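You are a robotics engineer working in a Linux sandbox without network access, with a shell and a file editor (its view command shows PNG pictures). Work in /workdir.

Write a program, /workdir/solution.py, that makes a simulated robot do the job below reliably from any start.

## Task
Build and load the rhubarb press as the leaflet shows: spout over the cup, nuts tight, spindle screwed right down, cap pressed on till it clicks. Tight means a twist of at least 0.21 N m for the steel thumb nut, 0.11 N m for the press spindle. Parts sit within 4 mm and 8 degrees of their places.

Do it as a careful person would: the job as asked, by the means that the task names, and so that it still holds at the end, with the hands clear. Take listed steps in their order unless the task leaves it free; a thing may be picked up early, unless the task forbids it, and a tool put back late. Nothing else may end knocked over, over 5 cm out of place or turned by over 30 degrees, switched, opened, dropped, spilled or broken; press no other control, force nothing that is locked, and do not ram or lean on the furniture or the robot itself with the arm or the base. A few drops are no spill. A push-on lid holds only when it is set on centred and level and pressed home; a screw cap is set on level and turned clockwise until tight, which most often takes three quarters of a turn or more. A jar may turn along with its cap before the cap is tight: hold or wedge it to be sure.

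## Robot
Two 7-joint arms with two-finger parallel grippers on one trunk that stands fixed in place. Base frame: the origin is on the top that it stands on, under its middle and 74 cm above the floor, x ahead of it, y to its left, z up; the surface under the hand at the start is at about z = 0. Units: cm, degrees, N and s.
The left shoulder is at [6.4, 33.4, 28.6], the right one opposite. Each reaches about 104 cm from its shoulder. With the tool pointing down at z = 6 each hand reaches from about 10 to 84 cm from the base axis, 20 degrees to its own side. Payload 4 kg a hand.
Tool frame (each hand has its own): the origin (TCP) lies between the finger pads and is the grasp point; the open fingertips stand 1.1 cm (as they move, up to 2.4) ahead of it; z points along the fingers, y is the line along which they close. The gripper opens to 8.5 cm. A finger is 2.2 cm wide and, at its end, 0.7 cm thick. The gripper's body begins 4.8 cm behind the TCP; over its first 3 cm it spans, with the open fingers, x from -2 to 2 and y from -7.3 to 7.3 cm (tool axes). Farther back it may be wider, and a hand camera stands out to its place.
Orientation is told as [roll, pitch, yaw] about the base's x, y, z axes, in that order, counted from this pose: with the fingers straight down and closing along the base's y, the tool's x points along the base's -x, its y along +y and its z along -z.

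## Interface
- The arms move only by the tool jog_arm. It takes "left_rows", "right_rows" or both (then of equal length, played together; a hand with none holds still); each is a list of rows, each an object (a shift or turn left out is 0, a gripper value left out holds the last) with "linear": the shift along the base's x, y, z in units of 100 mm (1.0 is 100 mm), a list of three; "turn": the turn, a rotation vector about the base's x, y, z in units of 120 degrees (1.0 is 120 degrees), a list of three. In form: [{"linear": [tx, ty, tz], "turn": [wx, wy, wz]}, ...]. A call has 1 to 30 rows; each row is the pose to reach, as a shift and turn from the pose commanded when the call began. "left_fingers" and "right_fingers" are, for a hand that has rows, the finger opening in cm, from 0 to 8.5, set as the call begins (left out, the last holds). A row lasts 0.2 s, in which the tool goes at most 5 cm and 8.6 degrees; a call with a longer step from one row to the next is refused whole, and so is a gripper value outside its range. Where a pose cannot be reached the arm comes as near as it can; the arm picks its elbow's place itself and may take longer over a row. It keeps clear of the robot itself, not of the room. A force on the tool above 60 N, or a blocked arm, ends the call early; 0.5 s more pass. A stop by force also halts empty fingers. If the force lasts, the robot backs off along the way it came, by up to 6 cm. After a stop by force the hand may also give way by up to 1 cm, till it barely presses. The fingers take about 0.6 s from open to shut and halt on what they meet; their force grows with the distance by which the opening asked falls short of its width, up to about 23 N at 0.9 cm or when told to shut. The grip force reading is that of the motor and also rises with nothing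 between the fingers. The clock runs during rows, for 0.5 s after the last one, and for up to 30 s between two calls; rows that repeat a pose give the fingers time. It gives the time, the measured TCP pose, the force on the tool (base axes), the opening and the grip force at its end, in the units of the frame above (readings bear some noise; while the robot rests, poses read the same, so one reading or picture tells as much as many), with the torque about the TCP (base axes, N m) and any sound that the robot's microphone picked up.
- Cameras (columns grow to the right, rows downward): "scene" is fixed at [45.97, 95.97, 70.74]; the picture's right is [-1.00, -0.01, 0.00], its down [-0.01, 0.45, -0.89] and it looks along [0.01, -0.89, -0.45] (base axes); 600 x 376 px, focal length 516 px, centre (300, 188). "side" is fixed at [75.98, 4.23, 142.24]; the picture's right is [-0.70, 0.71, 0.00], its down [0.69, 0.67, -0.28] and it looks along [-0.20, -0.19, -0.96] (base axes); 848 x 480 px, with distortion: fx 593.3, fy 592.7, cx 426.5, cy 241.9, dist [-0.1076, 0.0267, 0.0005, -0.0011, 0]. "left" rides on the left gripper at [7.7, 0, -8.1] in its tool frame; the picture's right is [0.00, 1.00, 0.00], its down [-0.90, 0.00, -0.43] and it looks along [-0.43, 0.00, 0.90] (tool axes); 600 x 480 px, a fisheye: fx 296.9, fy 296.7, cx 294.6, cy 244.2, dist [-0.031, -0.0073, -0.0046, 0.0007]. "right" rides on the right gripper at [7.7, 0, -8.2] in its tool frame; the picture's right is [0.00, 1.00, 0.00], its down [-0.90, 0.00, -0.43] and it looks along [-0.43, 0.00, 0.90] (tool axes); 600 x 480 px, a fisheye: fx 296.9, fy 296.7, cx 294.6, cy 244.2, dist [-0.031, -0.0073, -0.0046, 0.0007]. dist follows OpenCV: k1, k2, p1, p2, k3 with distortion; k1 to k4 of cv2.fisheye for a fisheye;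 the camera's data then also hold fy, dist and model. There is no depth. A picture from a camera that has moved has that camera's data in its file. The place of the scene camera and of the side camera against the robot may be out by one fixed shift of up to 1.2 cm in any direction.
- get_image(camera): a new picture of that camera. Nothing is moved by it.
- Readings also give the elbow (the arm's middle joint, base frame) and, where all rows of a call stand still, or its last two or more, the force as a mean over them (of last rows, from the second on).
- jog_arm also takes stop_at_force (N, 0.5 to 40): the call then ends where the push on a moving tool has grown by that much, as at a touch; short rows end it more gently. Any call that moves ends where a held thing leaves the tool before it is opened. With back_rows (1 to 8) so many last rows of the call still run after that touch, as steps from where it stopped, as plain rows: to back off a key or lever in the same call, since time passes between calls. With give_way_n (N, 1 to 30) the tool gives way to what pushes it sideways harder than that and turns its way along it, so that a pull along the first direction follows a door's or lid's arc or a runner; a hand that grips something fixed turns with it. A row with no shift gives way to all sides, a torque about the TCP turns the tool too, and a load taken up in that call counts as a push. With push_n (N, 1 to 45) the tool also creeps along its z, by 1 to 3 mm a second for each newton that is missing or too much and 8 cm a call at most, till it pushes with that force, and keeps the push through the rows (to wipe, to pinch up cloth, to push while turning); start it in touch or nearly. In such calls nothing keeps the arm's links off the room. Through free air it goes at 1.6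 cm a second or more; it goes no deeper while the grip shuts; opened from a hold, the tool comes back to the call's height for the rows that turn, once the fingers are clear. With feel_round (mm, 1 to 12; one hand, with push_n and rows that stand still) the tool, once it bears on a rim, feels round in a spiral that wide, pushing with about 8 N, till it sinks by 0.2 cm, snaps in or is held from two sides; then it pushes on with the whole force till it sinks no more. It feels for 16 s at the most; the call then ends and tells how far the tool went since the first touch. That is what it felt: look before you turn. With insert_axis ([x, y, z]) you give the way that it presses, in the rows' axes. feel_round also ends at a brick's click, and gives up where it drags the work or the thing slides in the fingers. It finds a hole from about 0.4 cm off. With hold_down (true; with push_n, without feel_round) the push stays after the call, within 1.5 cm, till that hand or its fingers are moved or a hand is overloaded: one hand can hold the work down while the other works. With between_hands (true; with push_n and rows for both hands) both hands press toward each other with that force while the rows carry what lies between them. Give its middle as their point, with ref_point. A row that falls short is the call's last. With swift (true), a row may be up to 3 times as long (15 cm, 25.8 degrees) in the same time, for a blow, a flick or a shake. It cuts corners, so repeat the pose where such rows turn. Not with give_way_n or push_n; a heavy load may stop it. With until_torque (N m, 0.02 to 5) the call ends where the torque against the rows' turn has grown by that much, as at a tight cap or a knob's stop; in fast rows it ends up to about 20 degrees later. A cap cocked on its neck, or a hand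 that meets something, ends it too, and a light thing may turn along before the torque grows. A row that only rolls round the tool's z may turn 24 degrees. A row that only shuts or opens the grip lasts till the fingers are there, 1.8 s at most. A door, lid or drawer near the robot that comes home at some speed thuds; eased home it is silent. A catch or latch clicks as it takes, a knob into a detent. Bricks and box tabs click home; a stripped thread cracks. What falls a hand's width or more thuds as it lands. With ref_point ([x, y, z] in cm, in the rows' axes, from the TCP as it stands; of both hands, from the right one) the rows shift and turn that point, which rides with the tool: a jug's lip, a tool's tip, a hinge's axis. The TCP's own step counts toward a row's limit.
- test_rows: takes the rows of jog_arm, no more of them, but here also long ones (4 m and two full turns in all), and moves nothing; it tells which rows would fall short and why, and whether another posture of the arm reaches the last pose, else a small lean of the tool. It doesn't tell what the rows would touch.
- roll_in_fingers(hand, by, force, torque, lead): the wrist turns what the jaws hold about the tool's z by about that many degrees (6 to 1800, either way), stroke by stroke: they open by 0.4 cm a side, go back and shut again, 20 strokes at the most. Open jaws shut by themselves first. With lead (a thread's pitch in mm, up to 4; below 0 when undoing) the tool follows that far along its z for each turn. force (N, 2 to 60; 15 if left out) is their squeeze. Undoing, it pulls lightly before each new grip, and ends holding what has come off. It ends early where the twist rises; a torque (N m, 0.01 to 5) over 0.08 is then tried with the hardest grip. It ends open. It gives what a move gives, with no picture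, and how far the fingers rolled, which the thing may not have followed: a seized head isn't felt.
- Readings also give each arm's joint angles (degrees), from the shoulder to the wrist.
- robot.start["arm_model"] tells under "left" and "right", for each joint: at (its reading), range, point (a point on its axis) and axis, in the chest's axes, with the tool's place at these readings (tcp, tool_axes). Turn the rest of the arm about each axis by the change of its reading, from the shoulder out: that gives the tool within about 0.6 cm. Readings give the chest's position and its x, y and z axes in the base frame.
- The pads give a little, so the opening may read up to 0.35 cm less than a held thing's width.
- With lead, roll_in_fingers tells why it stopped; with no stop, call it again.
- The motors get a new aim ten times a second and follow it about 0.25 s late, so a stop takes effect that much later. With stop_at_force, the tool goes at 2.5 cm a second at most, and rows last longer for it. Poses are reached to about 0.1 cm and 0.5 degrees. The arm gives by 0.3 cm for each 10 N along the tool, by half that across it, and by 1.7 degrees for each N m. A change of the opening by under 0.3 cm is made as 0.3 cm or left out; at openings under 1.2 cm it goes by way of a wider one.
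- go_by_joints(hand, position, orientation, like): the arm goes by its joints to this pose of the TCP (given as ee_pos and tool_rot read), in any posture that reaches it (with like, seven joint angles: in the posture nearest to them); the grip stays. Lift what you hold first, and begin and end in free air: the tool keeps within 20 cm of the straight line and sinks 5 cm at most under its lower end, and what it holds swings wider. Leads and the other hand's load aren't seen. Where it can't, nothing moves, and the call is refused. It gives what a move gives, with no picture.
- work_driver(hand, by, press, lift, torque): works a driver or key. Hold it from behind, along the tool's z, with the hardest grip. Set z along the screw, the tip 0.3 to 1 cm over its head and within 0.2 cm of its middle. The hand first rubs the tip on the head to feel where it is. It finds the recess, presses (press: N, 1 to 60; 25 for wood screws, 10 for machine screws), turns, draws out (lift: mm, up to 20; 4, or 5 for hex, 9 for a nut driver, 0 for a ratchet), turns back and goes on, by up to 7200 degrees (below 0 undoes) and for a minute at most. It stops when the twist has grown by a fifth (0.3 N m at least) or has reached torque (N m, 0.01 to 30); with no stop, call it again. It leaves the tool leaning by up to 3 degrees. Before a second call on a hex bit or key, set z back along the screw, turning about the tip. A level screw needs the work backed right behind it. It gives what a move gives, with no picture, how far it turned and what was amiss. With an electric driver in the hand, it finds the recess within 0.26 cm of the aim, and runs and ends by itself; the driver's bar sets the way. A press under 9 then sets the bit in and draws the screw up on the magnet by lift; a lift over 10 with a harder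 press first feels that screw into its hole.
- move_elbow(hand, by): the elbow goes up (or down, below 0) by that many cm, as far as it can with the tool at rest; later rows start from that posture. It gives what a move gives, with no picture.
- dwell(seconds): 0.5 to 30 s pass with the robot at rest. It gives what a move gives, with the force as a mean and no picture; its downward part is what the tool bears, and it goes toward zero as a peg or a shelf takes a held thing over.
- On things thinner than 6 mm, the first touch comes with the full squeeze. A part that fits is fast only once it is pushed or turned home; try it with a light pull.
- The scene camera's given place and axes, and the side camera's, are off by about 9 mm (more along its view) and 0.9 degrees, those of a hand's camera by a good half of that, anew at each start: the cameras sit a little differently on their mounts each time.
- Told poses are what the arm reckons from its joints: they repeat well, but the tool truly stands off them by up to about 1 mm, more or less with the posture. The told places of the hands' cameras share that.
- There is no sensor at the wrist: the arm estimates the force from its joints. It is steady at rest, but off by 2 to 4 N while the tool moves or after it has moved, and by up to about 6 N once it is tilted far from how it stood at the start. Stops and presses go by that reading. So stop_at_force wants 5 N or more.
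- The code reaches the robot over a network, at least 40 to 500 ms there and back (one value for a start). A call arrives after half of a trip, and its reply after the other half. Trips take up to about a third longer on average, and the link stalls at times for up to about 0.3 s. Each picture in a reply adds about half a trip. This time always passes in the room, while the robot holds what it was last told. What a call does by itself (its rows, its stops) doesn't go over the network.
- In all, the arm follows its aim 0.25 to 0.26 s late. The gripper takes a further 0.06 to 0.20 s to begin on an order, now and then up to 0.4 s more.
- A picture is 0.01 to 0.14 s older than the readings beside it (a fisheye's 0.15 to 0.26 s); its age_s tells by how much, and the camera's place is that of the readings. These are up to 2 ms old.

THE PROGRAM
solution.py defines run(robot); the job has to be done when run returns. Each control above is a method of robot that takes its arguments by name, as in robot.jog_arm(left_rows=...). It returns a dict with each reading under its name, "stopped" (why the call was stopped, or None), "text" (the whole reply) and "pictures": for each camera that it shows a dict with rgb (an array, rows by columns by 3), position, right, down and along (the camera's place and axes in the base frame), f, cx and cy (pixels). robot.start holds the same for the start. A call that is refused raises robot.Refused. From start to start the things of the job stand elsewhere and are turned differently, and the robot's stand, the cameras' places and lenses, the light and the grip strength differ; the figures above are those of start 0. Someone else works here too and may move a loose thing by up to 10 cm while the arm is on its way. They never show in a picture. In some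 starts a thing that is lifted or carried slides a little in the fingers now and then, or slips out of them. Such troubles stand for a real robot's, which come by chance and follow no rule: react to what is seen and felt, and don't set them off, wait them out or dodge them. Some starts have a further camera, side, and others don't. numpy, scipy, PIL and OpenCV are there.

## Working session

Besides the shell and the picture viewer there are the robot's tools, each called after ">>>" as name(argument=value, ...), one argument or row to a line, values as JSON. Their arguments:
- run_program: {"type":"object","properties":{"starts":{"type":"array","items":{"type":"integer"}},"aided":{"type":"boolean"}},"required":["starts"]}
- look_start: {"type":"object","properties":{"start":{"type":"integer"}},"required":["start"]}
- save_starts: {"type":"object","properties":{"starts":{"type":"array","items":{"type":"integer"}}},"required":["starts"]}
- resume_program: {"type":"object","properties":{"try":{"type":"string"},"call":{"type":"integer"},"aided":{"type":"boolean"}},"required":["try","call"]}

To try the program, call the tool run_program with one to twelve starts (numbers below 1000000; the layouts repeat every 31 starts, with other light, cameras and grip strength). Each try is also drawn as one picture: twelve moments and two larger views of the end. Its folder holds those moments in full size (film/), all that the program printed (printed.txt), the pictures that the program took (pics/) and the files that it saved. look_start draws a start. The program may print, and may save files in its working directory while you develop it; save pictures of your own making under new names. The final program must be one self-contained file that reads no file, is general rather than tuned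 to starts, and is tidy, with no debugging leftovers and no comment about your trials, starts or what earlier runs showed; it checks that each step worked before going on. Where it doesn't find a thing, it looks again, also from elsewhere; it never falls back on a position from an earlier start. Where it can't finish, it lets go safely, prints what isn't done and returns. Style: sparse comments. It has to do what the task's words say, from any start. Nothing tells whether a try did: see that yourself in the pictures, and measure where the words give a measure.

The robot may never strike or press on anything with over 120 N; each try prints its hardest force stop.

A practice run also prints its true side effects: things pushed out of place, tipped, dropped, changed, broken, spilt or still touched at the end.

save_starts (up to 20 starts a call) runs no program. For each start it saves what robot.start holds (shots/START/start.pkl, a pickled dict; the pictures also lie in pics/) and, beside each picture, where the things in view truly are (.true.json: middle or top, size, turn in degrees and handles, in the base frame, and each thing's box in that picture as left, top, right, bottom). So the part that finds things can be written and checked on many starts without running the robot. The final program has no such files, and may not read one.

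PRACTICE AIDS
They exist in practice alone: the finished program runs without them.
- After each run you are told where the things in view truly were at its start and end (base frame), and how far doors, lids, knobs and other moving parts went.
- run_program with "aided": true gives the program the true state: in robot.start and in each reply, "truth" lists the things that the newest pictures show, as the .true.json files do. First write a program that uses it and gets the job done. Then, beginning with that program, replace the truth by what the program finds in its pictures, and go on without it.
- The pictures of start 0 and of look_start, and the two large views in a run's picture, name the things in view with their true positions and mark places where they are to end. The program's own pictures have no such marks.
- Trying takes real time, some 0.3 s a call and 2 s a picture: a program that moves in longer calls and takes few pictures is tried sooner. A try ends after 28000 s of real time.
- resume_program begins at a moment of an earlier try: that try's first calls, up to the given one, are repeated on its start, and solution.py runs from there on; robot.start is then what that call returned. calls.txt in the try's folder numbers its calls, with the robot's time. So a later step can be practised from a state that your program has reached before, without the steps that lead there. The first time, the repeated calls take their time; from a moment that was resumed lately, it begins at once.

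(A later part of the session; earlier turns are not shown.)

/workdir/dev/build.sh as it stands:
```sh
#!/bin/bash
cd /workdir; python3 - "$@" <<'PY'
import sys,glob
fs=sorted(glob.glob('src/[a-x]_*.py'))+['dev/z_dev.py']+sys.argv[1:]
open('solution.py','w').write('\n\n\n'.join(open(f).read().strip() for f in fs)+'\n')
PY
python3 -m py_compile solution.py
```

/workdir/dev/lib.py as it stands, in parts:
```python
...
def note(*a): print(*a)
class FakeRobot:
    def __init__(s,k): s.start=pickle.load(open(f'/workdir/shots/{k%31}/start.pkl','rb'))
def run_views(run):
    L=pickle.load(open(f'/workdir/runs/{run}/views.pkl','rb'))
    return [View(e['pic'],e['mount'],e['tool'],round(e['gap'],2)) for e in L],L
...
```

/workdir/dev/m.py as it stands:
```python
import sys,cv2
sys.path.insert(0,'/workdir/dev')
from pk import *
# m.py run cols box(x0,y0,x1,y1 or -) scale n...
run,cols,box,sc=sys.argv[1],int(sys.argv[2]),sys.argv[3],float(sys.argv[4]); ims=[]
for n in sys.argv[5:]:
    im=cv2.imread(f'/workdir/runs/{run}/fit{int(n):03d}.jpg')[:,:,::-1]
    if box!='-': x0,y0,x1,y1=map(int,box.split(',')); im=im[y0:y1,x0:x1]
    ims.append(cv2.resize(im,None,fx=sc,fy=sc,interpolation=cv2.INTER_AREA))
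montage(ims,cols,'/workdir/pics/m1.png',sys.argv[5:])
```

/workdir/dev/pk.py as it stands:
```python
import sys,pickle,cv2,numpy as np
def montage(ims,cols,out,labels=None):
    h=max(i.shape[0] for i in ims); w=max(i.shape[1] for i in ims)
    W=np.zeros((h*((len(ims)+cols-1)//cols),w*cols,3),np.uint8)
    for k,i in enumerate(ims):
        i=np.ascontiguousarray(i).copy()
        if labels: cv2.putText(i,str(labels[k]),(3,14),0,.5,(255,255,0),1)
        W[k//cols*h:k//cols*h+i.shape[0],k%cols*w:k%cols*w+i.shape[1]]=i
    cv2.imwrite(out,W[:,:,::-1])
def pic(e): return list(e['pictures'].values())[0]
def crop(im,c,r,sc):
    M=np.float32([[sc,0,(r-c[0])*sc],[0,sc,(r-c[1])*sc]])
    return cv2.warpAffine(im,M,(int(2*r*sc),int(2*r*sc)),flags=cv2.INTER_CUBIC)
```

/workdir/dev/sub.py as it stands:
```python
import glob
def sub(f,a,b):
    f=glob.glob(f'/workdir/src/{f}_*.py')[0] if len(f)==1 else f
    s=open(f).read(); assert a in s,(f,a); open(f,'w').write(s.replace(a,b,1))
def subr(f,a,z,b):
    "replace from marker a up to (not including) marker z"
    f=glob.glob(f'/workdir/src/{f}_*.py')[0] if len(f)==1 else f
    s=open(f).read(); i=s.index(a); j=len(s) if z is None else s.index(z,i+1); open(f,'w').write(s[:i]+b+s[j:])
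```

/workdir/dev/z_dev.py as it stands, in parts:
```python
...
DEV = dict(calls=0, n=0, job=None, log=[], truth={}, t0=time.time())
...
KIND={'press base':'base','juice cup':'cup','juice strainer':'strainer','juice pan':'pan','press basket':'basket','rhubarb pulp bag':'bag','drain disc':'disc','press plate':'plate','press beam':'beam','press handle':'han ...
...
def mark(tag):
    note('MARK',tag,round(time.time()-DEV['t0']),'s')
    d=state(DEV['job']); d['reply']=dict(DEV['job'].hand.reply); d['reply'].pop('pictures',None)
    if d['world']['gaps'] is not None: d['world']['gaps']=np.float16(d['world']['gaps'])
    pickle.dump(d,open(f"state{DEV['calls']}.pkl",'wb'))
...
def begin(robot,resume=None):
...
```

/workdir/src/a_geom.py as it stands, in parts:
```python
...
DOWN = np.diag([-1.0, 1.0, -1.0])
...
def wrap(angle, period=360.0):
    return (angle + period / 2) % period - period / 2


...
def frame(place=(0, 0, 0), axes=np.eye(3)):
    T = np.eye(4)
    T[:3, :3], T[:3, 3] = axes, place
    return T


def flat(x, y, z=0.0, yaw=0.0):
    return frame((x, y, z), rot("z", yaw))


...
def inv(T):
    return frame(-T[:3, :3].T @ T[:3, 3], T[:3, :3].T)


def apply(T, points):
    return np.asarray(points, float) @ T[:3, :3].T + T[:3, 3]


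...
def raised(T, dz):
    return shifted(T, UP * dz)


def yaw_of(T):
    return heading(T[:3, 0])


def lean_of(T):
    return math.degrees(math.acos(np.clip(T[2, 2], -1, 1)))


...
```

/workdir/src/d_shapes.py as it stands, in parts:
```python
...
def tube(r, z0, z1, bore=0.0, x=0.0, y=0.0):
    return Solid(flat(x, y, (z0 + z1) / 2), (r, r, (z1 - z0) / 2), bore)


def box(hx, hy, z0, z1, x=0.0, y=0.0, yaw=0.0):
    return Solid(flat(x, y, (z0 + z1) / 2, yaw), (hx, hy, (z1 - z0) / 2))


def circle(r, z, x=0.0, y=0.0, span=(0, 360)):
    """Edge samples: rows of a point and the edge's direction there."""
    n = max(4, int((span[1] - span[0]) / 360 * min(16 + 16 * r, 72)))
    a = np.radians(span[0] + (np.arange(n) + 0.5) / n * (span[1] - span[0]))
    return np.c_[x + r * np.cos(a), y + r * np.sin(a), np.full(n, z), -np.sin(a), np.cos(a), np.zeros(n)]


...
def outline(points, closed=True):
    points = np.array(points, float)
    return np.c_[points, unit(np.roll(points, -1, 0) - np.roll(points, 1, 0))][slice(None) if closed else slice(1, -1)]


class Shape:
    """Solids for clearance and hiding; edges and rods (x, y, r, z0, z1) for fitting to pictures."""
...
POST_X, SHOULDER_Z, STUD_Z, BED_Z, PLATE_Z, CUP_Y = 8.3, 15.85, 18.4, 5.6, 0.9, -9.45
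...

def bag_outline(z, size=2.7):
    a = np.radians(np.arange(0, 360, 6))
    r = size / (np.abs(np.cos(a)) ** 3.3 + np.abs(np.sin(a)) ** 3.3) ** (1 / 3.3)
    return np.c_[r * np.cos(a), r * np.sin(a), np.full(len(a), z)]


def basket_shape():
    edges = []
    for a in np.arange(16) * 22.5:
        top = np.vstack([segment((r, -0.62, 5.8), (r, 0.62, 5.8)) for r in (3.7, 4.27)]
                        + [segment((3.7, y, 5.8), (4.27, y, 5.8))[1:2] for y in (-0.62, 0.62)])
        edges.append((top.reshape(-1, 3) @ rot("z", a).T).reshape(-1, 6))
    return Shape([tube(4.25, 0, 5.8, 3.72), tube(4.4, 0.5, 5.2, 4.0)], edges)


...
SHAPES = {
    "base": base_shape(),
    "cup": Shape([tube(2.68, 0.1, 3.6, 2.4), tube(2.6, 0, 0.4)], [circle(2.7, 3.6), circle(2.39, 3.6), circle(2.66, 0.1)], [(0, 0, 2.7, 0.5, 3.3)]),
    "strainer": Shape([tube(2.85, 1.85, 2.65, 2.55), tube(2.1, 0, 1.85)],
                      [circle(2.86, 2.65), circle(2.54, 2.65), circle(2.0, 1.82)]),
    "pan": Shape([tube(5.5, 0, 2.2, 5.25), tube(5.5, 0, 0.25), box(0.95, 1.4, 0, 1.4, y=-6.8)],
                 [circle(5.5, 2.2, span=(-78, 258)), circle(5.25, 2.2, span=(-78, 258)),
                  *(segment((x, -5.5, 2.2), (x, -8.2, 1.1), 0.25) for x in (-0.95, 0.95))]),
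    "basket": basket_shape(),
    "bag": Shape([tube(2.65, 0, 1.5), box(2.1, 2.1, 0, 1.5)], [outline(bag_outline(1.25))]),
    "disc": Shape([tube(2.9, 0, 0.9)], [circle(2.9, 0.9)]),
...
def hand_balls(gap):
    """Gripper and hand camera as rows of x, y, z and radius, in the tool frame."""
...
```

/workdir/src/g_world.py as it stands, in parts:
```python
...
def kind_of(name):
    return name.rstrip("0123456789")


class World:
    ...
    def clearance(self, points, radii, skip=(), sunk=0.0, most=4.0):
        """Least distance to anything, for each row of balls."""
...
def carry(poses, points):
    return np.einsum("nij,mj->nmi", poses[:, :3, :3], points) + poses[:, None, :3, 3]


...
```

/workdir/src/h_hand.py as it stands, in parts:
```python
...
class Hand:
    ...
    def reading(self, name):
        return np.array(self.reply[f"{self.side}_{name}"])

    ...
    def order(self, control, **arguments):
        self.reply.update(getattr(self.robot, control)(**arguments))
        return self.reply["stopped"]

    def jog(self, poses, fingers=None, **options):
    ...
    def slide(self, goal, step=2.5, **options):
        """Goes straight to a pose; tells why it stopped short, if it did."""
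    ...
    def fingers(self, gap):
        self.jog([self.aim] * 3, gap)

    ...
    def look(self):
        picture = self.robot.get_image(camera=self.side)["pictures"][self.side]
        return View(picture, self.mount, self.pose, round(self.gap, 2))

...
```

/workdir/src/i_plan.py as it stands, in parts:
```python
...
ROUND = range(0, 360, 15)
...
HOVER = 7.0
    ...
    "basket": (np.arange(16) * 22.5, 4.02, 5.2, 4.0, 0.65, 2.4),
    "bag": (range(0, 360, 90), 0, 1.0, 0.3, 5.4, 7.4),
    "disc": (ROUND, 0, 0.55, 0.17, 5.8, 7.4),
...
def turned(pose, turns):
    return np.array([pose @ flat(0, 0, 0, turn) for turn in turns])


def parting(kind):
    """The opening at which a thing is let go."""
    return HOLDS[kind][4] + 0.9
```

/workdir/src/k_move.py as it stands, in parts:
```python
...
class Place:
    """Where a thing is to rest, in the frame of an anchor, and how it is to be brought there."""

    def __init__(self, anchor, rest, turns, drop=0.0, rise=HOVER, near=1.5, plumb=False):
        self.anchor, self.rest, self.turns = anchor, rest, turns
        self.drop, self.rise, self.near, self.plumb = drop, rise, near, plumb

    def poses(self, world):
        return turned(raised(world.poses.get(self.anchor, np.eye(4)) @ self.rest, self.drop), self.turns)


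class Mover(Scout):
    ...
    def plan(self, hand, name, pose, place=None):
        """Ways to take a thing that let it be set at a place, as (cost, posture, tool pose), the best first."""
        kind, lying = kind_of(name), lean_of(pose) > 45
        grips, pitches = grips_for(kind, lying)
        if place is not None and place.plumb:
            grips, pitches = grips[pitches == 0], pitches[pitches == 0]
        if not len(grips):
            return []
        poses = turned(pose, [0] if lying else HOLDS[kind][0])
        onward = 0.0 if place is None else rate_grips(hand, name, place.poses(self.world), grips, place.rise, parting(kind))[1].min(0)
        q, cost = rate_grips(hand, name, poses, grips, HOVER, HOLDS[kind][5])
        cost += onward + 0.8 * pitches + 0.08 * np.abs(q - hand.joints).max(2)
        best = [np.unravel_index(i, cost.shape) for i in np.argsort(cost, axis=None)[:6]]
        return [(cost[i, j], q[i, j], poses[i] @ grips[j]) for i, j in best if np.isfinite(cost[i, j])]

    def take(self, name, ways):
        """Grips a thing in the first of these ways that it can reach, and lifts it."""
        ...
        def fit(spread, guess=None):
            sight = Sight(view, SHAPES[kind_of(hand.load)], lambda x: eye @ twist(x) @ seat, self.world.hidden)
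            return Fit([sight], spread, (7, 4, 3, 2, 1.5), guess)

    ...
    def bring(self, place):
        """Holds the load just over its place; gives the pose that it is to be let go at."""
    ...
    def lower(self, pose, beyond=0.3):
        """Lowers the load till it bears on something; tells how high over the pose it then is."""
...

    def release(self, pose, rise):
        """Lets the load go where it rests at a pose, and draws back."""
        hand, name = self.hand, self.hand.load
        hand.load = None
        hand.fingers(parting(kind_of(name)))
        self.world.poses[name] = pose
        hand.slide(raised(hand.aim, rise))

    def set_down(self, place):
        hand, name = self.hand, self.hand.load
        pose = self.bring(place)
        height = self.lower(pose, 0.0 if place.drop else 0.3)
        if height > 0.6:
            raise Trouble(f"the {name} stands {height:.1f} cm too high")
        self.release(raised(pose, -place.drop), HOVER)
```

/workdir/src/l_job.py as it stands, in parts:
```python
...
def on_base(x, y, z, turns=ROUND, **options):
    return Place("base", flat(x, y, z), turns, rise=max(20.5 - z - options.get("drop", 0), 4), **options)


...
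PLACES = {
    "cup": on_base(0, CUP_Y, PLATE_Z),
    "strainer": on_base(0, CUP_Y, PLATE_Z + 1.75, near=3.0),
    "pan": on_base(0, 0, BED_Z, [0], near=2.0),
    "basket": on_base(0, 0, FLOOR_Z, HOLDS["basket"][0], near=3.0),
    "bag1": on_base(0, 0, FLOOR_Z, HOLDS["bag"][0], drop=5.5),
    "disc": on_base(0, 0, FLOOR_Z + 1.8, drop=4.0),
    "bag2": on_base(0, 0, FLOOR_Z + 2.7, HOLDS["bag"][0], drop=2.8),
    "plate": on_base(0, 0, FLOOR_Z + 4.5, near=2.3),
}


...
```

```bash
cd /workdir && python3 - <<'EOF'
exec(open('/workdir/dev/sub.py').read())
subr('d','def bag_outline','def basket_shape','''def bag_outline(z):
    a = np.radians(np.arange(0, 360, 6))
    r = 2.67 / (np.abs(np.cos(a)) ** 3.6 + np.abs(np.sin(a)) ** 3.6) ** (1 / 3.6)
    return outline(np.c_[r * np.cos(a), r * np.sin(a), np.full(len(a), z)])


''')
sub('d','Shape([tube(2.65, 0, 1.5), box(2.1, 2.1, 0, 1.5)], [outline(bag_outline(1.25))])','Shape([tube(2.62, 0.45, 1.45), box(2.1, 2.1, 0.45, 1.45), tube(1.8, 0, 1.8)], [bag_outline(1.45), bag_outline(0.45)])')
sub('d','circle(5.25, 2.2, span','circle(5.2, 2.2, span')
sub('k','''    def __init__(self, anchor, rest, turns, drop=0.0, rise=HOVER, near=1.5, plumb=False):
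        self.anchor, self.rest, self.turns = anchor, rest, turns
        self.drop, self.rise, self.near, self.plumb = drop, rise, near, plumb

    def poses(self, world):
        return turned(raised(world.poses.get(self.anchor, np.eye(4)) @ self.rest, self.drop), self.turns)
''','''    def __init__(self, anchor, rest, turns, drop=0.0, rise=HOVER, near=1.5, plumb=False):
        self.anchor, self.rest, self.turns = anchor, rest, turns
        self.drop, self.rise, self.near, self.plumb = drop, rise, near, plumb

    def poses(self, world):
        """Poses to let go at."""
        return turned(raised(world.poses.get(self.anchor, np.eye(4)) @ self.rest, self.drop), self.turns)
''')
sub('k','''        height = self.lower(pose, 0.0 if place.drop else 0.3)
        if height > 0.6:''','''        height = self.lower(pose, self.headroom(pose) if place.drop else 0.3)
        if height > 0.6:''')
sub('k','''    def release(self''','''    def headroom(self, pose):
        """How much lower than at a pose the load can be let go before the fingers touch."""
        hand = self.hand
        balls = np.vstack([hand_balls(hand.gap), hand_balls(parting(kind_of(hand.load)))])
        depths = np.arange(0, 1.5, 0.1)
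        room = self.world.clearance(carry(np.array([raised(pose @ inv(hand.seat), -d) for d in depths]), balls[:, :3]), balls[:, 3])
        return depths[np.minimum.accumulate(room) > 0.15].max(initial=0)

    def release(self''')
sub('l','drop=5.5','drop=6.1'); sub('l','drop=4.0','drop=4.4'); sub('l','drop=2.8','drop=3.4')
sub('l','''near=2.3),
''','''near=2.3),
    "beam": on_base(0, 0, SHOULDER_Z, [0, 180], near=3.3, plumb=True),
''')
sub('i','"bag": (range(0, 360, 90), 0, 1.0, 0.3,','"bag": (range(0, 360, 90), 0, 1.0, 0.4,')
sub('k','''        self.release(raised(pose, -place.drop), HOVER)
''','''        self.release(raised(pose, -place.drop), HOVER)
        note("after", hand.look() is None, [(t["centre"], t["yaw"], t["tilt"]) for t in DEV["truth"] if KIND.get(t["name"]) in (kind_of(name), "base")])
''')
EOF
cat > dev/ex1.py <<'EOF'
@guarded
def run(robot):
    job=begin(robot,('012_start0',98))
    for name in list(PLACES)[4:]:
        job.fit(name); mark(name)
EOF
grep -n "get_image" runs/012_start0/calls.txt | tail -3; dev/build.sh dev/ex1.py
```

```text
102:102 179.4 s get_image
106:106 185.2 s get_image
108:108 186.5 s get_image
```

>>> resume_program(
  try="012_start0",
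  call=98,
  aided=true,
)

```text
start 0: the program ran to its end; ended at 317 s after 108 calls; force stops 0; side effects: none; picture: runs/013_start0/film.png
truly, at the start (base frame, cm): press base middle [46.7, -28.9, 9.2], turned 135.0 degrees; juice cup middle [55.0, -15.1, 1.8], turned 80.0 degrees; juice strainer middle [38.6, 0.1, 1.3], turned 140.0 degrees; juice pan middle [68.7, -35.0, 1.1], turned -137.0 degrees; press basket middle [81.2, -41.6, 2.9], turned 146.0 degrees; rhubarb pulp bag middle [61.4, -44.9, 0.9], turned 146.0 degrees; drain disc middle [63.4, -65.4, 0.5], turned 34.0 degrees; rhubarb pulp bag middle [34.0, -38.9, 0.9], turned 35.0 degrees; press plate middle [51.6, -50.0, 1.4], turned -123.0 degrees; press beam middle [19.4, 2.7, 0.9], turned 26.0 degrees; press handle middle [20.8, -26.4, 0.7], turned -55.0 degrees; steel thumb nut middle [31.0, -16.7, 0.8], turned -29.0 degrees; steel thumb nut middle [29.1, -23.1, 0.8], turned -8.0 degrees; press spindle middle [40.4, -12.4, 1.4], turned 99.0 degrees; spindle cap middle [34.7, 5.6, 0.9], turned 128.0 degrees; rhubarb press leaflet middle [28.1, -53.8, 13.3], turned 135.0 degrees
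truly, at the end (base frame, cm): press base middle [46.7, -28.9, 9.2], turned 135.0 degrees; juice cup middle [50.9, -24.7, 2.8], turned 111.0 degrees; juice strainer middle [50.9, -24.6, 4.1], turned 126.0 degrees; juice pan middle [45.2, -30.4, 6.7], turned 135.0 degrees; press basket middle [44.3, -31.4, 8.9], turned -156.0 degrees; rhubarb pulp bag middle [44.4, -31.5, 9.6], turned 134.0 degrees; drain disc middle [44.5, -31.6, 8.2], turned 111.0 degrees; rhubarb pulp bag middle [44.2, -31.3, 6.9], turned 45.0 degrees; press plate middle [44.3, -31.3, 11.9], turned -109.0 degrees; press beam middle [44.3, -31.3, 16.7], turned -45.0 degrees; press handle middle [20.8, -26.4, 0.7], turned -55.0 degrees; steel thumb nut middle [31.0, -16.7, 0.8], turned -29.0 degrees; steel thumb nut middle [29.1, -23.1, 0.8], turned -8.0 degrees; press spindle middle [40.4, -12.4, 1.4], turned 99.0 degrees; spindle cap middle [34.7, 5.6, 0.9], turned 128.0 degrees; rhubarb press leaflet middle [28.1, -53.8, 13.3], turned 135.0 degrees
```

```bash
cd /workdir && cat runs/013_start0/log.txt | cut -c1-170
```

```text
[98|p0] ways bag1 [15, 18, 52, 53, 55, 56]
[102|p1] check bag1 0.53 [-0.    0.02]
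[105|p1] gripped bag1 5.41 22.60 [0.4 1.7 0.2]
[106|p2] ref False
[108|p3]#1 load bag1 0.44 [ 0.07  0.01  0.   -0.01  0.01  0.  ] 0.62 [ 0.01 -0.02  0.13  0.   -0.41  0.06]
[111|p4]#2 load bag1 0.52 [ 0.06 -0.05  0.    0.01 -0.01  0.  ] 0.55 [ 0.09 -0.03  0.07 -0.02 -2.02  0.12]
[111|p4]#3 anchor base 0.75 259 [-0.08  0.06 -0.01  0.    0.   -0.46]
[113|p5]#4 load bag1 0.51 [-0.08 -0.02  0.   -0.01 -0.01  0.01] 0.53 [-0.05 -0.01 -0.02 -0.07 -0.29  0.05]
[113|p5]#5 anchor base 0.76 222 [ 0.04  0.   -0.    0.   -0.    0.06]
[116|p5] lowered -0.93 [ 0.8  0.9 -0.4]
[119|p6] after False [([46.7, -28.9, 9.2], 135.0, 0), ([61.4, -44.9, 0.9], 146.0, 0), ([44.2, -31.3, 6.9], 45.0, 0)]
[119|p6] MARK bag1 15 s
[119|p6] ways disc [10, 10, 10, 10, 11, 12]
[123|p7] check disc 0.70 [ 0.09 -0.03]
[126|p7] gripped disc 5.78 22.70 [ 0.6  0.6 -0.4]
[127|p8] ref False
[129|p9]#6 load disc 0.64 [ 0.11 -0.03  0.    0.01 -0.03  0.  ] 0.68 [-0.08 -0.07  0.1  -0.15  0.73  0.  ]
[132|p10]#7 load disc 0.65 [ 0.08  0.04  0.   -0.02  0.02 -0.  ] 0.80 [-0.06  0.11  0.2   0.08 -0.97 -0.01]
[132|p10]#8 anchor base 0.69 193 [ 0.14  0.02  0.   -0.01 -0.    0.18]
[134|p11]#9 load disc 0.84 [ 0.02  0.03  0.    0.02  0.01 -0.  ] 0.85 [ 0.02  0.03  0.01  0.11 -0.03 -0.  ]
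[134|p11]#10 anchor base 0.67 169 [-0.01  0.04  0.   -0.01  0.   -0.23]
[137|p11] lowered -0.74 [0.5 0.6 2.2]
[140|p12] after False [([46.7, -28.9, 9.2], 135.0, 0), ([44.4, -31.6, 8.3], 111.0, 0)]
[140|p12] MARK disc 29 s
[140|p12] ways bag2 [4, 5, 11, 12, 12, 12]
[145|p13] check plate 0.82 [-0.17  0.01]
[145|p13] check bag2 0.68 [0.17 0.24]
[148|p13] gripped bag2 5.41 23.20 [ 0.2  0.6 -0.1]
[149|p14] ref False
[151|p15]#11 load bag2 0.55 [ 0.05 -0.    0.    0.01 -0.01 -0.01] 0.68 [ 0.07  0.   -0.    0.04 -1.82 -0.04]
[154|p16]#12 load bag2 0.61 [-0.04 -0.01  0.    0.   -0.01 -0.01] 0.63 [-0.02 -0.02 -0.04  0.07  0.25 -0.02]
[154|p16]#13 anchor base 0.60 191 [ 0.06  0.09  0.01 -0.01  0.   -0.29]
[156|p17]#14 load bag2 0.65 [ 0.02  0.02  0.    0.   -0.    0.  ] 0.66 [ 0.02  0.02 -0.    0.01  0.05 -0.  ]
[156|p17]#15 anchor base 0.65 179 [-0.09 -0.04  0.   -0.01  0.    0.01]
[159|p17] lowered -0.81 [-1.   0.1 -1.4]
[162|p18] after False [([46.7, -28.9, 9.2], 135.0, 0), ([44.4, -31.5, 9.6], 134.0, 0), ([44.2, -31.3, 6.9], 45.0, 0)]
[162|p18] MARK bag2 44 s
[162|p18] ways plate [2, 2, 2, 2, 3, 3]
[167|p19] check plate 0.69 [0.1  0.01]
[170|p19] gripped plate 2.81 22.30 [-1.   0.   0.2]
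[171|p20] ref False
[173|p21]#16 load plate 0.57 [ 0.05 -0.06  0.   -0.    0.03  0.  ] 0.68 [-0.02 -0.06  0.08  0.18  0.01  0.  ]
[177|p22]#17 load plate 0.70 [-0.    0.04  0.   -0.01 -0.04 -0.  ] 0.78 [ 0.03  0.04 -0.05 -0.09 -0.06 -0.  ]
[177|p22]#18 anchor base 0.78 155 [-0.06 -0.1  -0.   -0.    0.    0.04]
[179|p23]#19 load plate 0.71 [-0.02 -0.02  0.   -0.    0.01  0.  ] 0.73 [-0.05 -0.02  0.04 -0.03 -0.04 -0.  ]
[179|p23]#20 anchor base 0.77 147 [ 0.    0.   -0.01 -0.    0.   -0.05]
[182|p23] jog_arm -> stopped in row 9 (right hand): force
[182|p23] lowered 0.08 [-0.6  0.3  1.4]
[185|p24] after False [([46.7, -28.9, 9.2], 135.0, 0), ([44.3, -31.3, 11.9], -109.0, 0)]
[185|p24] MARK plate 60 s
[185|p24] ways beam [5, 17]
[189|p25] check cap 0.58 [-0.01  0.07]
[189|p25] check beam 0.84 [-0.19 -0.14]
[192|p25] gripped beam 3.40 23.40 [-0.5  0.3  0.2]
[193|p26] ref False
[195|p27]#21 load beam 0.70 [-0.    0.09  0.    0.    0.01 -0.01] 0.73 [ 0.01  0.09  0.03 -0.03 -0.04 -0.02]
[198|p28]#22 load beam 0.73 [ 0.03 -0.03  0.    0.01 -0.06 -0.06] 0.73 [ 0.04 -0.02  0.01  0.06 -0.19 -0.05]
[198|p28]#23 anchor base 0.84 50 [ 0.06 -0.01  0.   -0.   -0.    0.07]
[200|p29]#24 load beam 0.72 [ 0.01 -0.03  0.    0.01  0.02 -0.02] 0.73 [ 0.02 -0.02  0.02  0.04 -0.12  0.  ]
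[200|p29]#25 anchor base 0.84 52 [-0.04 -0.    0.    0.   -0.    0.04]
[203|p29] jog_arm -> stopped in row 9 (right hand): force
[203|p29] lowered -0.04 [-1.3  0.5 -3.8]
[206|p30] after False [([46.7, -28.9, 9.2], 135.0, 0), ([44.3, -31.3, 16.7], -45.0, 0)]
[206|p30] MARK beam 75 s
```

```bash
cd /workdir && python3 - <<'EOF'
exec(open('/workdir/dev/sub.py').read())
sub('l','''near=3.3, plumb=True),
''','''near=3.3, plumb=True),
    "nut1": on_base(POST_X, 0, SHOULDER_Z + 1.8, near=1.6, plumb=True),
    "nut2": on_base(-POST_X, 0, SHOULDER_Z + 1.8, near=1.6, plumb=True),
''')
sub('k','''        note("after", hand.look() is None, [(t["centre"], t["yaw"], t["tilt"]) for t in DEV["truth"] if KIND.get(t["name"]) in (kind_of(name), "base")])
''','')
open('/workdir/dev/z_dev.py','a').write('''
def truth(job,*kinds):
    job.hand.look(); B=inv(job.world.poses['base'])
    note('TRUTH',*[f"{KIND.get(t['name'])}{apply(B,t['centre'])} y{wrap(t['yaw']-yaw_of(inv(B))):.0f} t{t['tilt']}" for t in DEV['truth'] if KIND.get(t['name']) in kinds])
''')
EOF
cat > dev/ex1.py <<'EOF'
@guarded
def run(robot):
    job=begin(robot,('013_start0',206)); h=job.hand; W=job.world
    name='nut1'; place=PLACES[name]
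    job.take(name,job.plan(h,name,W.poses[name],place))
    pose=job.bring(place); note('seat',h.seat[:3,3],lean_of(h.aim@frame(axes=DOWN)))
    mark('over')
    h.slide(raised(h.aim,-1.9),0.1,stop_at_force=6); note('height',(h.pose@h.seat)[2,3]-pose[2,3],h.force); truth(job,'nut')
    h.jog([h.aim]*3,push_n=5); note('height',(h.pose@h.seat)[2,3]-pose[2,3],h.force)
    for k in range(4):
        h.order('roll_in_fingers',hand=h.side,by=360,lead=1.25,torque=0.25); h.aim=h.pose
        note('height',(h.pose@h.seat)[2,3]-pose[2,3],h.force,h.reading('torque'),h.gap,h.joints); truth(job,'nut')
EOF
dev/build.sh dev/ex1.py
```

```text
(no output)
```

>>> resume_program(
  try="013_start0",
  call=206,
  aided=true,
)

```text
start 0: the program ran to its end; ended at 473 s after 28 calls; force stops 0; side effects: none; picture: runs/014_start0/film.png
truly, at the start (base frame, cm): press base middle [46.7, -28.9, 9.2], turned 135.0 degrees; juice cup middle [55.0, -15.1, 1.8], turned 80.0 degrees; juice strainer middle [38.6, 0.1, 1.3], turned 140.0 degrees; juice pan middle [68.7, -35.0, 1.1], turned -137.0 degrees; press basket middle [81.2, -41.6, 2.9], turned 146.0 degrees; rhubarb pulp bag middle [61.4, -44.9, 0.9], turned 146.0 degrees; drain disc middle [63.4, -65.4, 0.5], turned 34.0 degrees; rhubarb pulp bag middle [34.0, -38.9, 0.9], turned 35.0 degrees; press plate middle [51.6, -50.0, 1.4], turned -123.0 degrees; press beam middle [19.4, 2.7, 0.9], turned 26.0 degrees; press handle middle [20.8, -26.4, 0.7], turned -55.0 degrees; steel thumb nut middle [31.0, -16.7, 0.8], turned -29.0 degrees; steel thumb nut middle [29.1, -23.1, 0.8], turned -8.0 degrees; press spindle middle [40.4, -12.4, 1.4], turned 99.0 degrees; spindle cap middle [34.7, 5.6,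 0.9], turned 128.0 degrees; rhubarb press leaflet middle [28.1, -53.8, 13.3], turned 135.0 degrees
truly, at the end (base frame, cm): press base middle [46.7, -28.9, 9.2], turned 135.0 degrees; juice cup middle [50.9, -24.6, 2.8], turned 111.0 degrees; juice strainer middle [50.9, -24.6, 4.1], turned 126.0 degrees; juice pan middle [45.2, -30.4, 6.7], turned 135.0 degrees; press basket middle [44.3, -31.3, 8.9], turned -156.0 degrees; rhubarb pulp bag middle [44.6, -31.7, 9.6], turned 134.0 degrees; drain disc middle [44.5, -31.7, 8.2], turned 111.0 degrees; rhubarb pulp bag middle [44.1, -31.4, 6.9], turned 45.0 degrees; press plate middle [50.5, -49.8, 1.4], turned -117.0 degrees; press beam middle [44.3, -31.3, 16.7], turned -45.0 degrees; press handle middle [20.8, -26.4, 0.7], turned -55.0 degrees; steel thumb nut middle [38.4, -25.4, 18.7], turned -68.0 degrees; steel thumb nut middle [29.1, -23.1, 0.8], turned -8.0 degrees; press spindle middle [40.4, -12.4, 1.4], turned 99.0 degrees; spindle cap middle [34.7, 5.6, 0.9], turned 128.0 degrees; spindle holder middle [30.4, -9.2, 2.3], turned 135.0 degrees
```

```bash
cd /workdir && cat runs/014_start0/log.txt | cut -c1-420; tail -12 runs/014_start0/calls.txt
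```

```text
[210|p1] check holder 0.66 [-0.15 -0.21]
[210|p1] check handle 0.84 [-0.13 -0.09]
[210|p1] check spindle 0.56 [ 0.07 -0.03]
[210|p1] check nut2 0.69 [-0.22 -0.1 ]
[210|p1] check nut1 0.63 [-0.16 -0.13]
[213|p1] gripped nut1 2.77 22.50 [-0.5  0.9  0.8]
[214|p2] ref False
[216|p3]#1 load nut1 0.48 [-0.14  0.06  0.   -0.    0.    0.  ] 0.51 [ 0.07  0.03 -0.06 -0.01 -1.75  0.  ]
[220|p4]#2 load nut1 0.56 [ 0.   -0.03  0.   -0.   -0.   -0.  ] 0.57 [ 0.03 -0.03 -0.03  0.01  0.04 -0.  ]
[220|p4]#3 anchor base 0.70 120 [-0.02  0.17  0.   -0.   -0.    0.03]
[222|p5]#4 load nut1 0.57 [-0.01  0.03  0.   -0.01 -0.   -0.  ] 0.58 [ 0.02  0.03 -0.03 -0.04 -0.03  0.  ]
[222|p5]#5 anchor base 0.77 116 [ 0.01  0.01 -0.    0.   -0.   -0.03]
[223|p5] seat [0.03 0.03 2.5 ] 1.86
[223|p5] MARK over 12 s
[224|p5] jog_arm -> stopped in row 10 (right hand): force
[224|p5] height 0.72 [ 0.  -0.7  0.6]
[225|p6] TRUTH nut[ 8.21 -0.1  19.2 ] y158 t0 nut[16.39  4.88  0.8 ] y-143 t0
[226|p6] jog_arm -> 
[226|p6] height 0.72 [ 0.3 -1.2  7. ]
[227|p6] roll_in_fingers -> fingers rolled: 360.0 | strokes: 4
[227|p6] height 0.53 [-0.1 -0.6 -0.2] [0.08 0.03 0.24] 4.19 [ 13.1   9.3  -0.5 116.8   0.9  52.  -14.5]
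[228|p7] TRUTH nut[ 8.21 -0.1  19.  ] y157 t0 nut[16.39  4.88  0.8 ] y-143 t0
[229|p7] roll_in_fingers -> fingers rolled: 360.0 | strokes: 4
[229|p7] height 0.41 [-0.7  0.6 -1.1] [-0.05  0.09  0.16] 4.19 [ 11.    9.2  -2.4 117.3   0.8  51.2 -14.1]
[230|p8] TRUTH nut[ 8.21 -0.1  18.9 ] y157 t0 nut[16.39  4.88  0.8 ] y-143 t0
[231|p8] roll_in_fingers -> fingers rolled: 360.0 | strokes: 4
[231|p8] height 0.22 [-1.2  0.3 -0.5] [-0.08 -0.14  0.09] 4.19 [  9.7   9.2  -3.6 117.7   0.6  50.4 -13.5]
[232|p9] TRUTH nut[ 8.21 -0.1  18.8 ] y157 t0 nut[16.39  4.88  0.8 ] y-143 t0
[233|p9] roll_in_fingers -> fingers rolled: 360.0 | strokes: 4
[233|p9] height 0.06 [-0.1  1.1  0. ] [-0.19  0.14 -0.02] 4.19 [  9.    9.2  -4.1 118.    0.3  49.9 -13.3]
[234|p10] TRUTH nut[ 8.21 -0.1  18.7 ] y157 t0 nut[16.39  4.88  0.8 ] y-143 t0
223 340.0 s go_by_joints
224 342.6 s jog_arm
225 342.6 s get_image
226 343.9 s jog_arm
227 375.9 s roll_in_fingers
228 375.9 s get_image
229 408.3 s roll_in_fingers
230 408.3 s get_image
231 440.5 s roll_in_fingers
232 440.5 s get_image
233 473.2 s roll_in_fingers
234 473.2 s get_image
```

```bash
cd /workdir && cat > dev/ex1.py <<'EOF'
@guarded
def run(robot):
    job=begin(robot,('014_start0',223)); h=job.hand; W=job.world; DEV['calls']=234
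    h.reply.update({k:v for k,v in robot.start.items() if k.startswith(('right_','left_'))}); h.aim=h.pose
    h.fingers(4.2); h.aim=h.pose
    z=lambda:(h.pose@h.seat)[2,3]-17.65
    h.slide(raised(h.aim,0.3)); note('z',z())
    for k in range(2):
        h.order('roll_in_fingers',hand=h.side,by=1080,lead=1.25,torque=0.27); h.aim=h.pose
        note('height',z(),h.force,h.reading('torque'),h.gap,h.joints,{k:v for k,v in h.reply.items() if not k.startswith(('left_','right_','chest','text','truth','pictures','arm_m'))}); truth(job,'nut','base')
    name='nut1'; h.load=None; W.poses[name]=W.poses['base']@PLACES[name].rest; W.built.append(name); h.slide(raised(h.aim,6)); mark('nut1')
    name='spindle'; place=Place('holder',flat(0,0,0.4),ROUND,drop=1.3,near=3.6,rise=8)
    ways=job.plan(h,name,W.poses[name],place); note('ways',[(round(w[0]),round(lean_of(w[2]@frame(axes=DOWN)))) for w in ways])
    job.take(name,ways); truth(job,'spindle')
    job.set_down(place); truth(job,'spindle'); mark('holder')
EOF
python3 - <<'EOF'
exec(open('/workdir/dev/sub.py').read())
sub('k','''onward = 0.0 if place''','''onward = np.zeros(len(grips)) if place''')
sub('k','cost += onward + 0.8 * pitches +','cost += onward + 0.8 * (np.abs(pitches - 40) if lying else pitches) +')
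EOF
dev/build.sh dev/ex1.py
```

```text
(no output)
```

>>> resume_program(
  try="014_start0",
  call=233,
  aided=true,
)

```text
start 0: the program ran to its end; ended at 587 s after 29 calls; force stops 0; side effects: none; picture: runs/015_start0/film.png
truly, at the start (base frame, cm): press base middle [46.7, -28.9, 9.2], turned 135.0 degrees; juice cup middle [55.0, -15.1, 1.8], turned 80.0 degrees; juice strainer middle [38.6, 0.1, 1.3], turned 140.0 degrees; juice pan middle [68.7, -35.0, 1.1], turned -137.0 degrees; press basket middle [81.2, -41.6, 2.9], turned 146.0 degrees; rhubarb pulp bag middle [61.4, -44.9, 0.9], turned 146.0 degrees; drain disc middle [63.4, -65.4, 0.5], turned 34.0 degrees; rhubarb pulp bag middle [34.0, -38.9, 0.9], turned 35.0 degrees; press plate middle [51.6, -50.0, 1.4], turned -123.0 degrees; press beam middle [19.4, 2.7, 0.9], turned 26.0 degrees; press handle middle [20.8, -26.4, 0.7], turned -55.0 degrees; steel thumb nut middle [31.0, -16.7, 0.8], turned -29.0 degrees; steel thumb nut middle [29.1, -23.1, 0.8], turned -8.0 degrees; press spindle middle [40.4, -12.4, 1.4], turned 99.0 degrees; spindle cap middle [34.7, 5.6, 0.9], turned 128.0 degrees; rhubarb press leaflet middle [28.1, -53.8, 13.3], turned 135.0 degrees
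truly, at the end (base frame, cm): press base middle [46.7, -28.9, 9.2], turned 135.0 degrees; juice cup middle [50.9, -24.6, 2.8], turned 111.0 degrees; juice strainer middle [50.9, -24.6, 4.1], turned 126.0 degrees; juice pan middle [45.2, -30.4, 6.7], turned 135.0 degrees; press basket middle [44.3, -31.3, 8.9], turned -156.0 degrees; rhubarb pulp bag middle [44.6, -31.7, 9.6], turned 134.0 degrees; rhubarb pulp bag middle [44.1, -31.4, 6.9], turned 45.0 degrees; press plate middle [50.5, -49.8, 1.4], turned -117.0 degrees; press beam middle [44.2, -31.2, 16.7], turned -45.0 degrees; press handle middle [20.8, -26.4, 0.7], turned -55.0 degrees; steel thumb nut middle [38.4, -25.4, 18.4], turned -92.0 degrees; steel thumb nut middle [29.1, -23.1, 0.8], turned -8.0 degrees; press spindle middle [30.4, -9.1, 4.2], turned 129.0 degrees; spindle cap middle [34.7, 5.6, 0.9], turned 128.0 degrees; spindle holder middle [30.4, -9.2, 2.3], turned 135.0 degrees; tart middle [39.8, 30.6, 1.9], turned 45.0 degrees
```

```bash
cd /workdir && cat runs/015_start0/log.txt | cut -c1-420
```

```text
[236|p0] z 0.36
[237|p0] roll_in_fingers -> fingers rolled: 742.0 | strokes: 7 | stopped: the twist at the wrist rose to the torque asked for
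[237|p0] height -0.07 [-0.8 -0.1 -0.3] [ 0.07 -0.03  0.13] 4.19 [  5.7   9.2  -7.9 118.5   1.2  49.1   8.9] {'stopped': 'the twist at the wrist rose to the torque asked for', 'clock': 542.4, "left joints allow a turn about the tool's z of": [40.0, -320.0], "right joints allow a turn about the tool's z of": [170.0, -270.0], 'stopped in row 8 (right hand)': "the force on the tool changed by as much as was asked; the co
[238|p1] TRUTH base[-0.11 -3.54  9.2 ] y0 t0 nut[ 8.21 -0.1  18.4 ] y135 t0 nut[16.39  4.88  0.8 ] y-143 t0
[239|p1] roll_in_fingers -> fingers rolled: 1.0 | strokes: 2 | stopped: the twist at the wrist rose to the torque asked for
[239|p1] height -0.09 [-1.  -0.2  0.1] [-0.03  0.    0.01] 4.19 [  6.3   9.3  -7.4 118.4   1.4  49.1   5.3] {'stopped': 'the twist at the wrist rose to the torque asked for', 'clock': 554.0, "left joints allow a turn about the tool's z of": [40.0, -320.0], "right joints allow a turn about the tool's z of": [170.0, -270.0], 'stopped in row 8 (right hand)': "the force on the tool changed by as much as was asked; the co
[240|p2] TRUTH base[-0.11 -3.54  9.2 ] y0 t0 nut[ 8.21 -0.1  18.4 ] y133 t0 nut[16.39  4.88  0.8 ] y-143 t0
[241|p2] MARK nut1 45 s
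[241|p2] ways [(29, 14), (54, 4), (54, 2), (68, 10), (71, 20)]
[245|p3] check holder 0.66 [ 0.02 -0.01]
[245|p3] check spindle 0.59 [ 0.06 -0.06]
[248|p3] gripped spindle 2.97 23.20 [-1.3 -0.7  1.1]
[249|p4] ref False
[251|p5]#1 load spindle 0.45 [ 0.01  0.03  0.    0.01 -0.   -0.04] 0.53 [-0.05  0.04  0.1   0.07  0.67 -0.24]
[252|p6] TRUTH spindle[ 16.04 -10.68   8.4 ] y-37 t77
[255|p7]#2 load spindle 0.55 [-0.06  0.03  0.   -0.   -0.01  0.  ] 0.61 [-0.39 -0.01  0.45  0.23  0.01 -0.52]
[255|p7]#3 anchor holder 0.73 112 [ 0.01 -0.29  0.02 -0.    0.    0.06]
[257|p8]#4 load spindle 0.54 [ 0.03  0.05  0.   -0.01 -0.01  0.02] 0.62 [-0.    0.02  0.05  0.15  0.02 -0.38]
[257|p8]#5 anchor holder 0.68 112 [-0.   -0.26  0.04 -0.    0.    0.29]
[260|p8] lowered -0.54 [-3.   1.9 -1.7]
[263|p9] TRUTH spindle[25.42 -5.9   4.2 ] y-6 t0
[263|p9] MARK holder 61 s
```

```bash
cd /workdir && python3 - <<'EOF'
import sys; sys.path.insert(0,'dev')
from pk import *
ims=[cv2.imread(f'runs/{r}/fit{n:03d}.jpg')[y0:y0+480,360:840,::-1] for r,n,y0 in(('015_start0',1,400),('015_start0',3,200),('015_start0',4,400),('015_start0',5,300),('014_start0',4,400),('013_start0',24,300))]
montage(ims,3,'pics/m1.png')
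EOF
```

```text
(no output)
```

View /workdir/pics/m1.png

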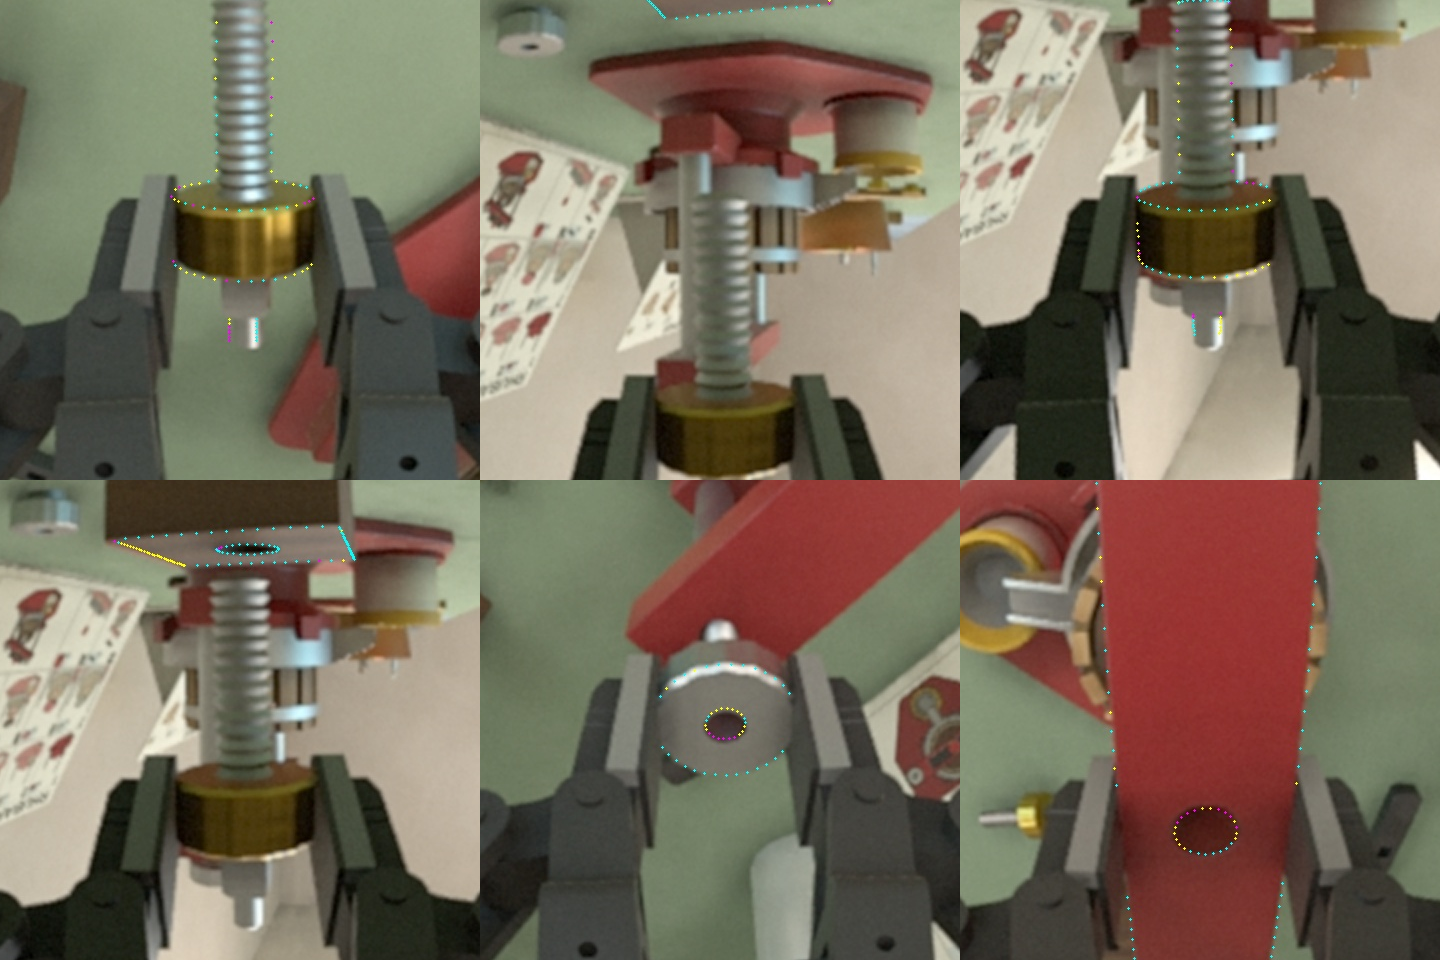

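```bash
cd /workdir && cat > dev/held.py <<'EOF'
exec(open('/workdir/dev/lib.py').read())
V,L=run_views(sys.argv[1])
for i,(v,e) in enumerate(zip(V,L)):
    if e['load'] and e['truth']:
        k=kind_of(e['load']); T=e['tool']@e['seat']; c=apply(T,SHAPES[k].middle if k!='pan' else [0,-1.35,1.1])
        t=min((t for t in e['truth'] if KIND.get(t['name'])==k),key=lambda t:np.linalg.norm(t['centre']-c),default=None)
        if t: print(i,e['load'],'true-est(before this look) world',np.array(t['centre'])-c,'tool',e['tool'][:3,:3].T@(np.array(t['centre'])-c),'tilt',t['tilt'],round(lean_of(T),1),'toolx',e['tool'][:3,0])
EOF
python3 dev/held.py 013_start0; python3 dev/m.py 013_start0 3 350,400,850,900 1 6 7 9 11 14 19
```

```text
1 bag1 true-est(before this look) world [-0.11 -0.11  0.  ] tool [ 0.15 -0.03  0.03] tilt 0 0.0 toolx [-0.8  -0.57  0.17]
2 bag1 true-est(before this look) world [-0.07 -0.15 -0.21] tool [ 0.11 -0.08  0.23] tilt 2 0.1 toolx [-0.8  -0.57  0.17]
3 bag1 true-est(before this look) world [-0.07 -0.12 -0.07] tool [ 0.11 -0.04  0.1 ] tilt 2 0.2 toolx [-0.7  -0.7   0.18]
4 bag1 true-est(before this look) world [-0.11  0.02 -0.01] tool [0.06 0.09 0.02] tilt 0 0.3 toolx [-0.69 -0.69  0.21]
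7 disc true-est(before this look) world [-0.17 -0.18  0.05] tool [ 0.25 -0.   -0.05] tilt 0 0.0 toolx [-0.71 -0.71  0.  ]
8 disc true-est(before this look) world [-0.2  -0.13  0.1 ] tool [ 0.24  0.05 -0.1 ] tilt 0 0.0 toolx [-0.71 -0.71  0.  ]
9 disc true-est(before this look) world [ 0.07 -0.3   0.11] tool [ 0.3   0.09 -0.11] tilt 1 0.2 toolx [ 0.49 -0.87 -0.01]
10 disc true-est(before this look) world [ 0.19 -0.36  0.31] tool [ 0.41  0.01 -0.31] tilt 0 0.0 toolx [ 0.5  -0.87  0.01]
13 bag2 true-est(before this look) world [ 0.07 -0.06 -0.  ] tool [ 0.09  0.01 -0.  ] tilt 0 0.0 toolx [ 0.83 -0.56 -0.  ]
14 bag2 true-est(before this look) world [ 0.07 -0.08  0.06] tool [ 0.1   0.03 -0.06] tilt 0 0.0 toolx [ 0.83 -0.56 -0.  ]
15 bag2 true-est(before this look) world [ 0.09 -0.06  0.03] tool [ 0.11 -0.02 -0.03] tilt 2 0.1 toolx [ 0.71 -0.71  0.03]
16 bag2 true-est(before this look) world [ 0.1  -0.11  0.03] tool [ 0.15  0.   -0.02] tilt 2 0.1 toolx [ 0.7  -0.71  0.03]
19 plate true-est(before this look) world [-0.06 -0.07 -0.  ] tool [0.07 0.06 0.  ] tilt 0 0.0 toolx [ 0. -1.  0.]
20 plate true-est(before this look) world [-0.01 -0.11 -0.02] tool [0.11 0.01 0.02] tilt 0 0.0 toolx [ 0. -1.  0.]
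21 plate true-est(before this look) world [-0.05 -0.18  0.06] tool [ 0.17  0.09 -0.06] tilt 0 0.1 toolx [ 0.26 -0.97  0.  ]
22 plate true-est(before this look) world [ 0.01 -0.13  0.06] tool [ 0.13  0.02 -0.06] tilt 0 0.2 toolx [ 0.26 -0.97  0.  ]
25 beam true-est(before this look) world [0.15 0.05 0.  ] tool [0.16 0.02 0.  ] tilt 0 0.0 toolx [ 0.9   0.44 -0.  ]
26 beam true-est(before this look) world [ 0.1   0.05 -0.01] tool [ 0.11 -0.    0.01] tilt 0 0.1 toolx [ 0.9   0.44 -0.  ]
27 beam true-est(before this look) world [ 0.15 -0.05  0.02] tool [ 0.14 -0.07 -0.02] tilt 0 0.2 toolx [ 0.7  -0.71  0.  ]
28 beam true-est(before this look) world [ 0.07 -0.03 -0.02] tool [ 0.07 -0.03  0.02] tilt 0 0.2 toolx [ 0.7  -0.71  0.  ]
```

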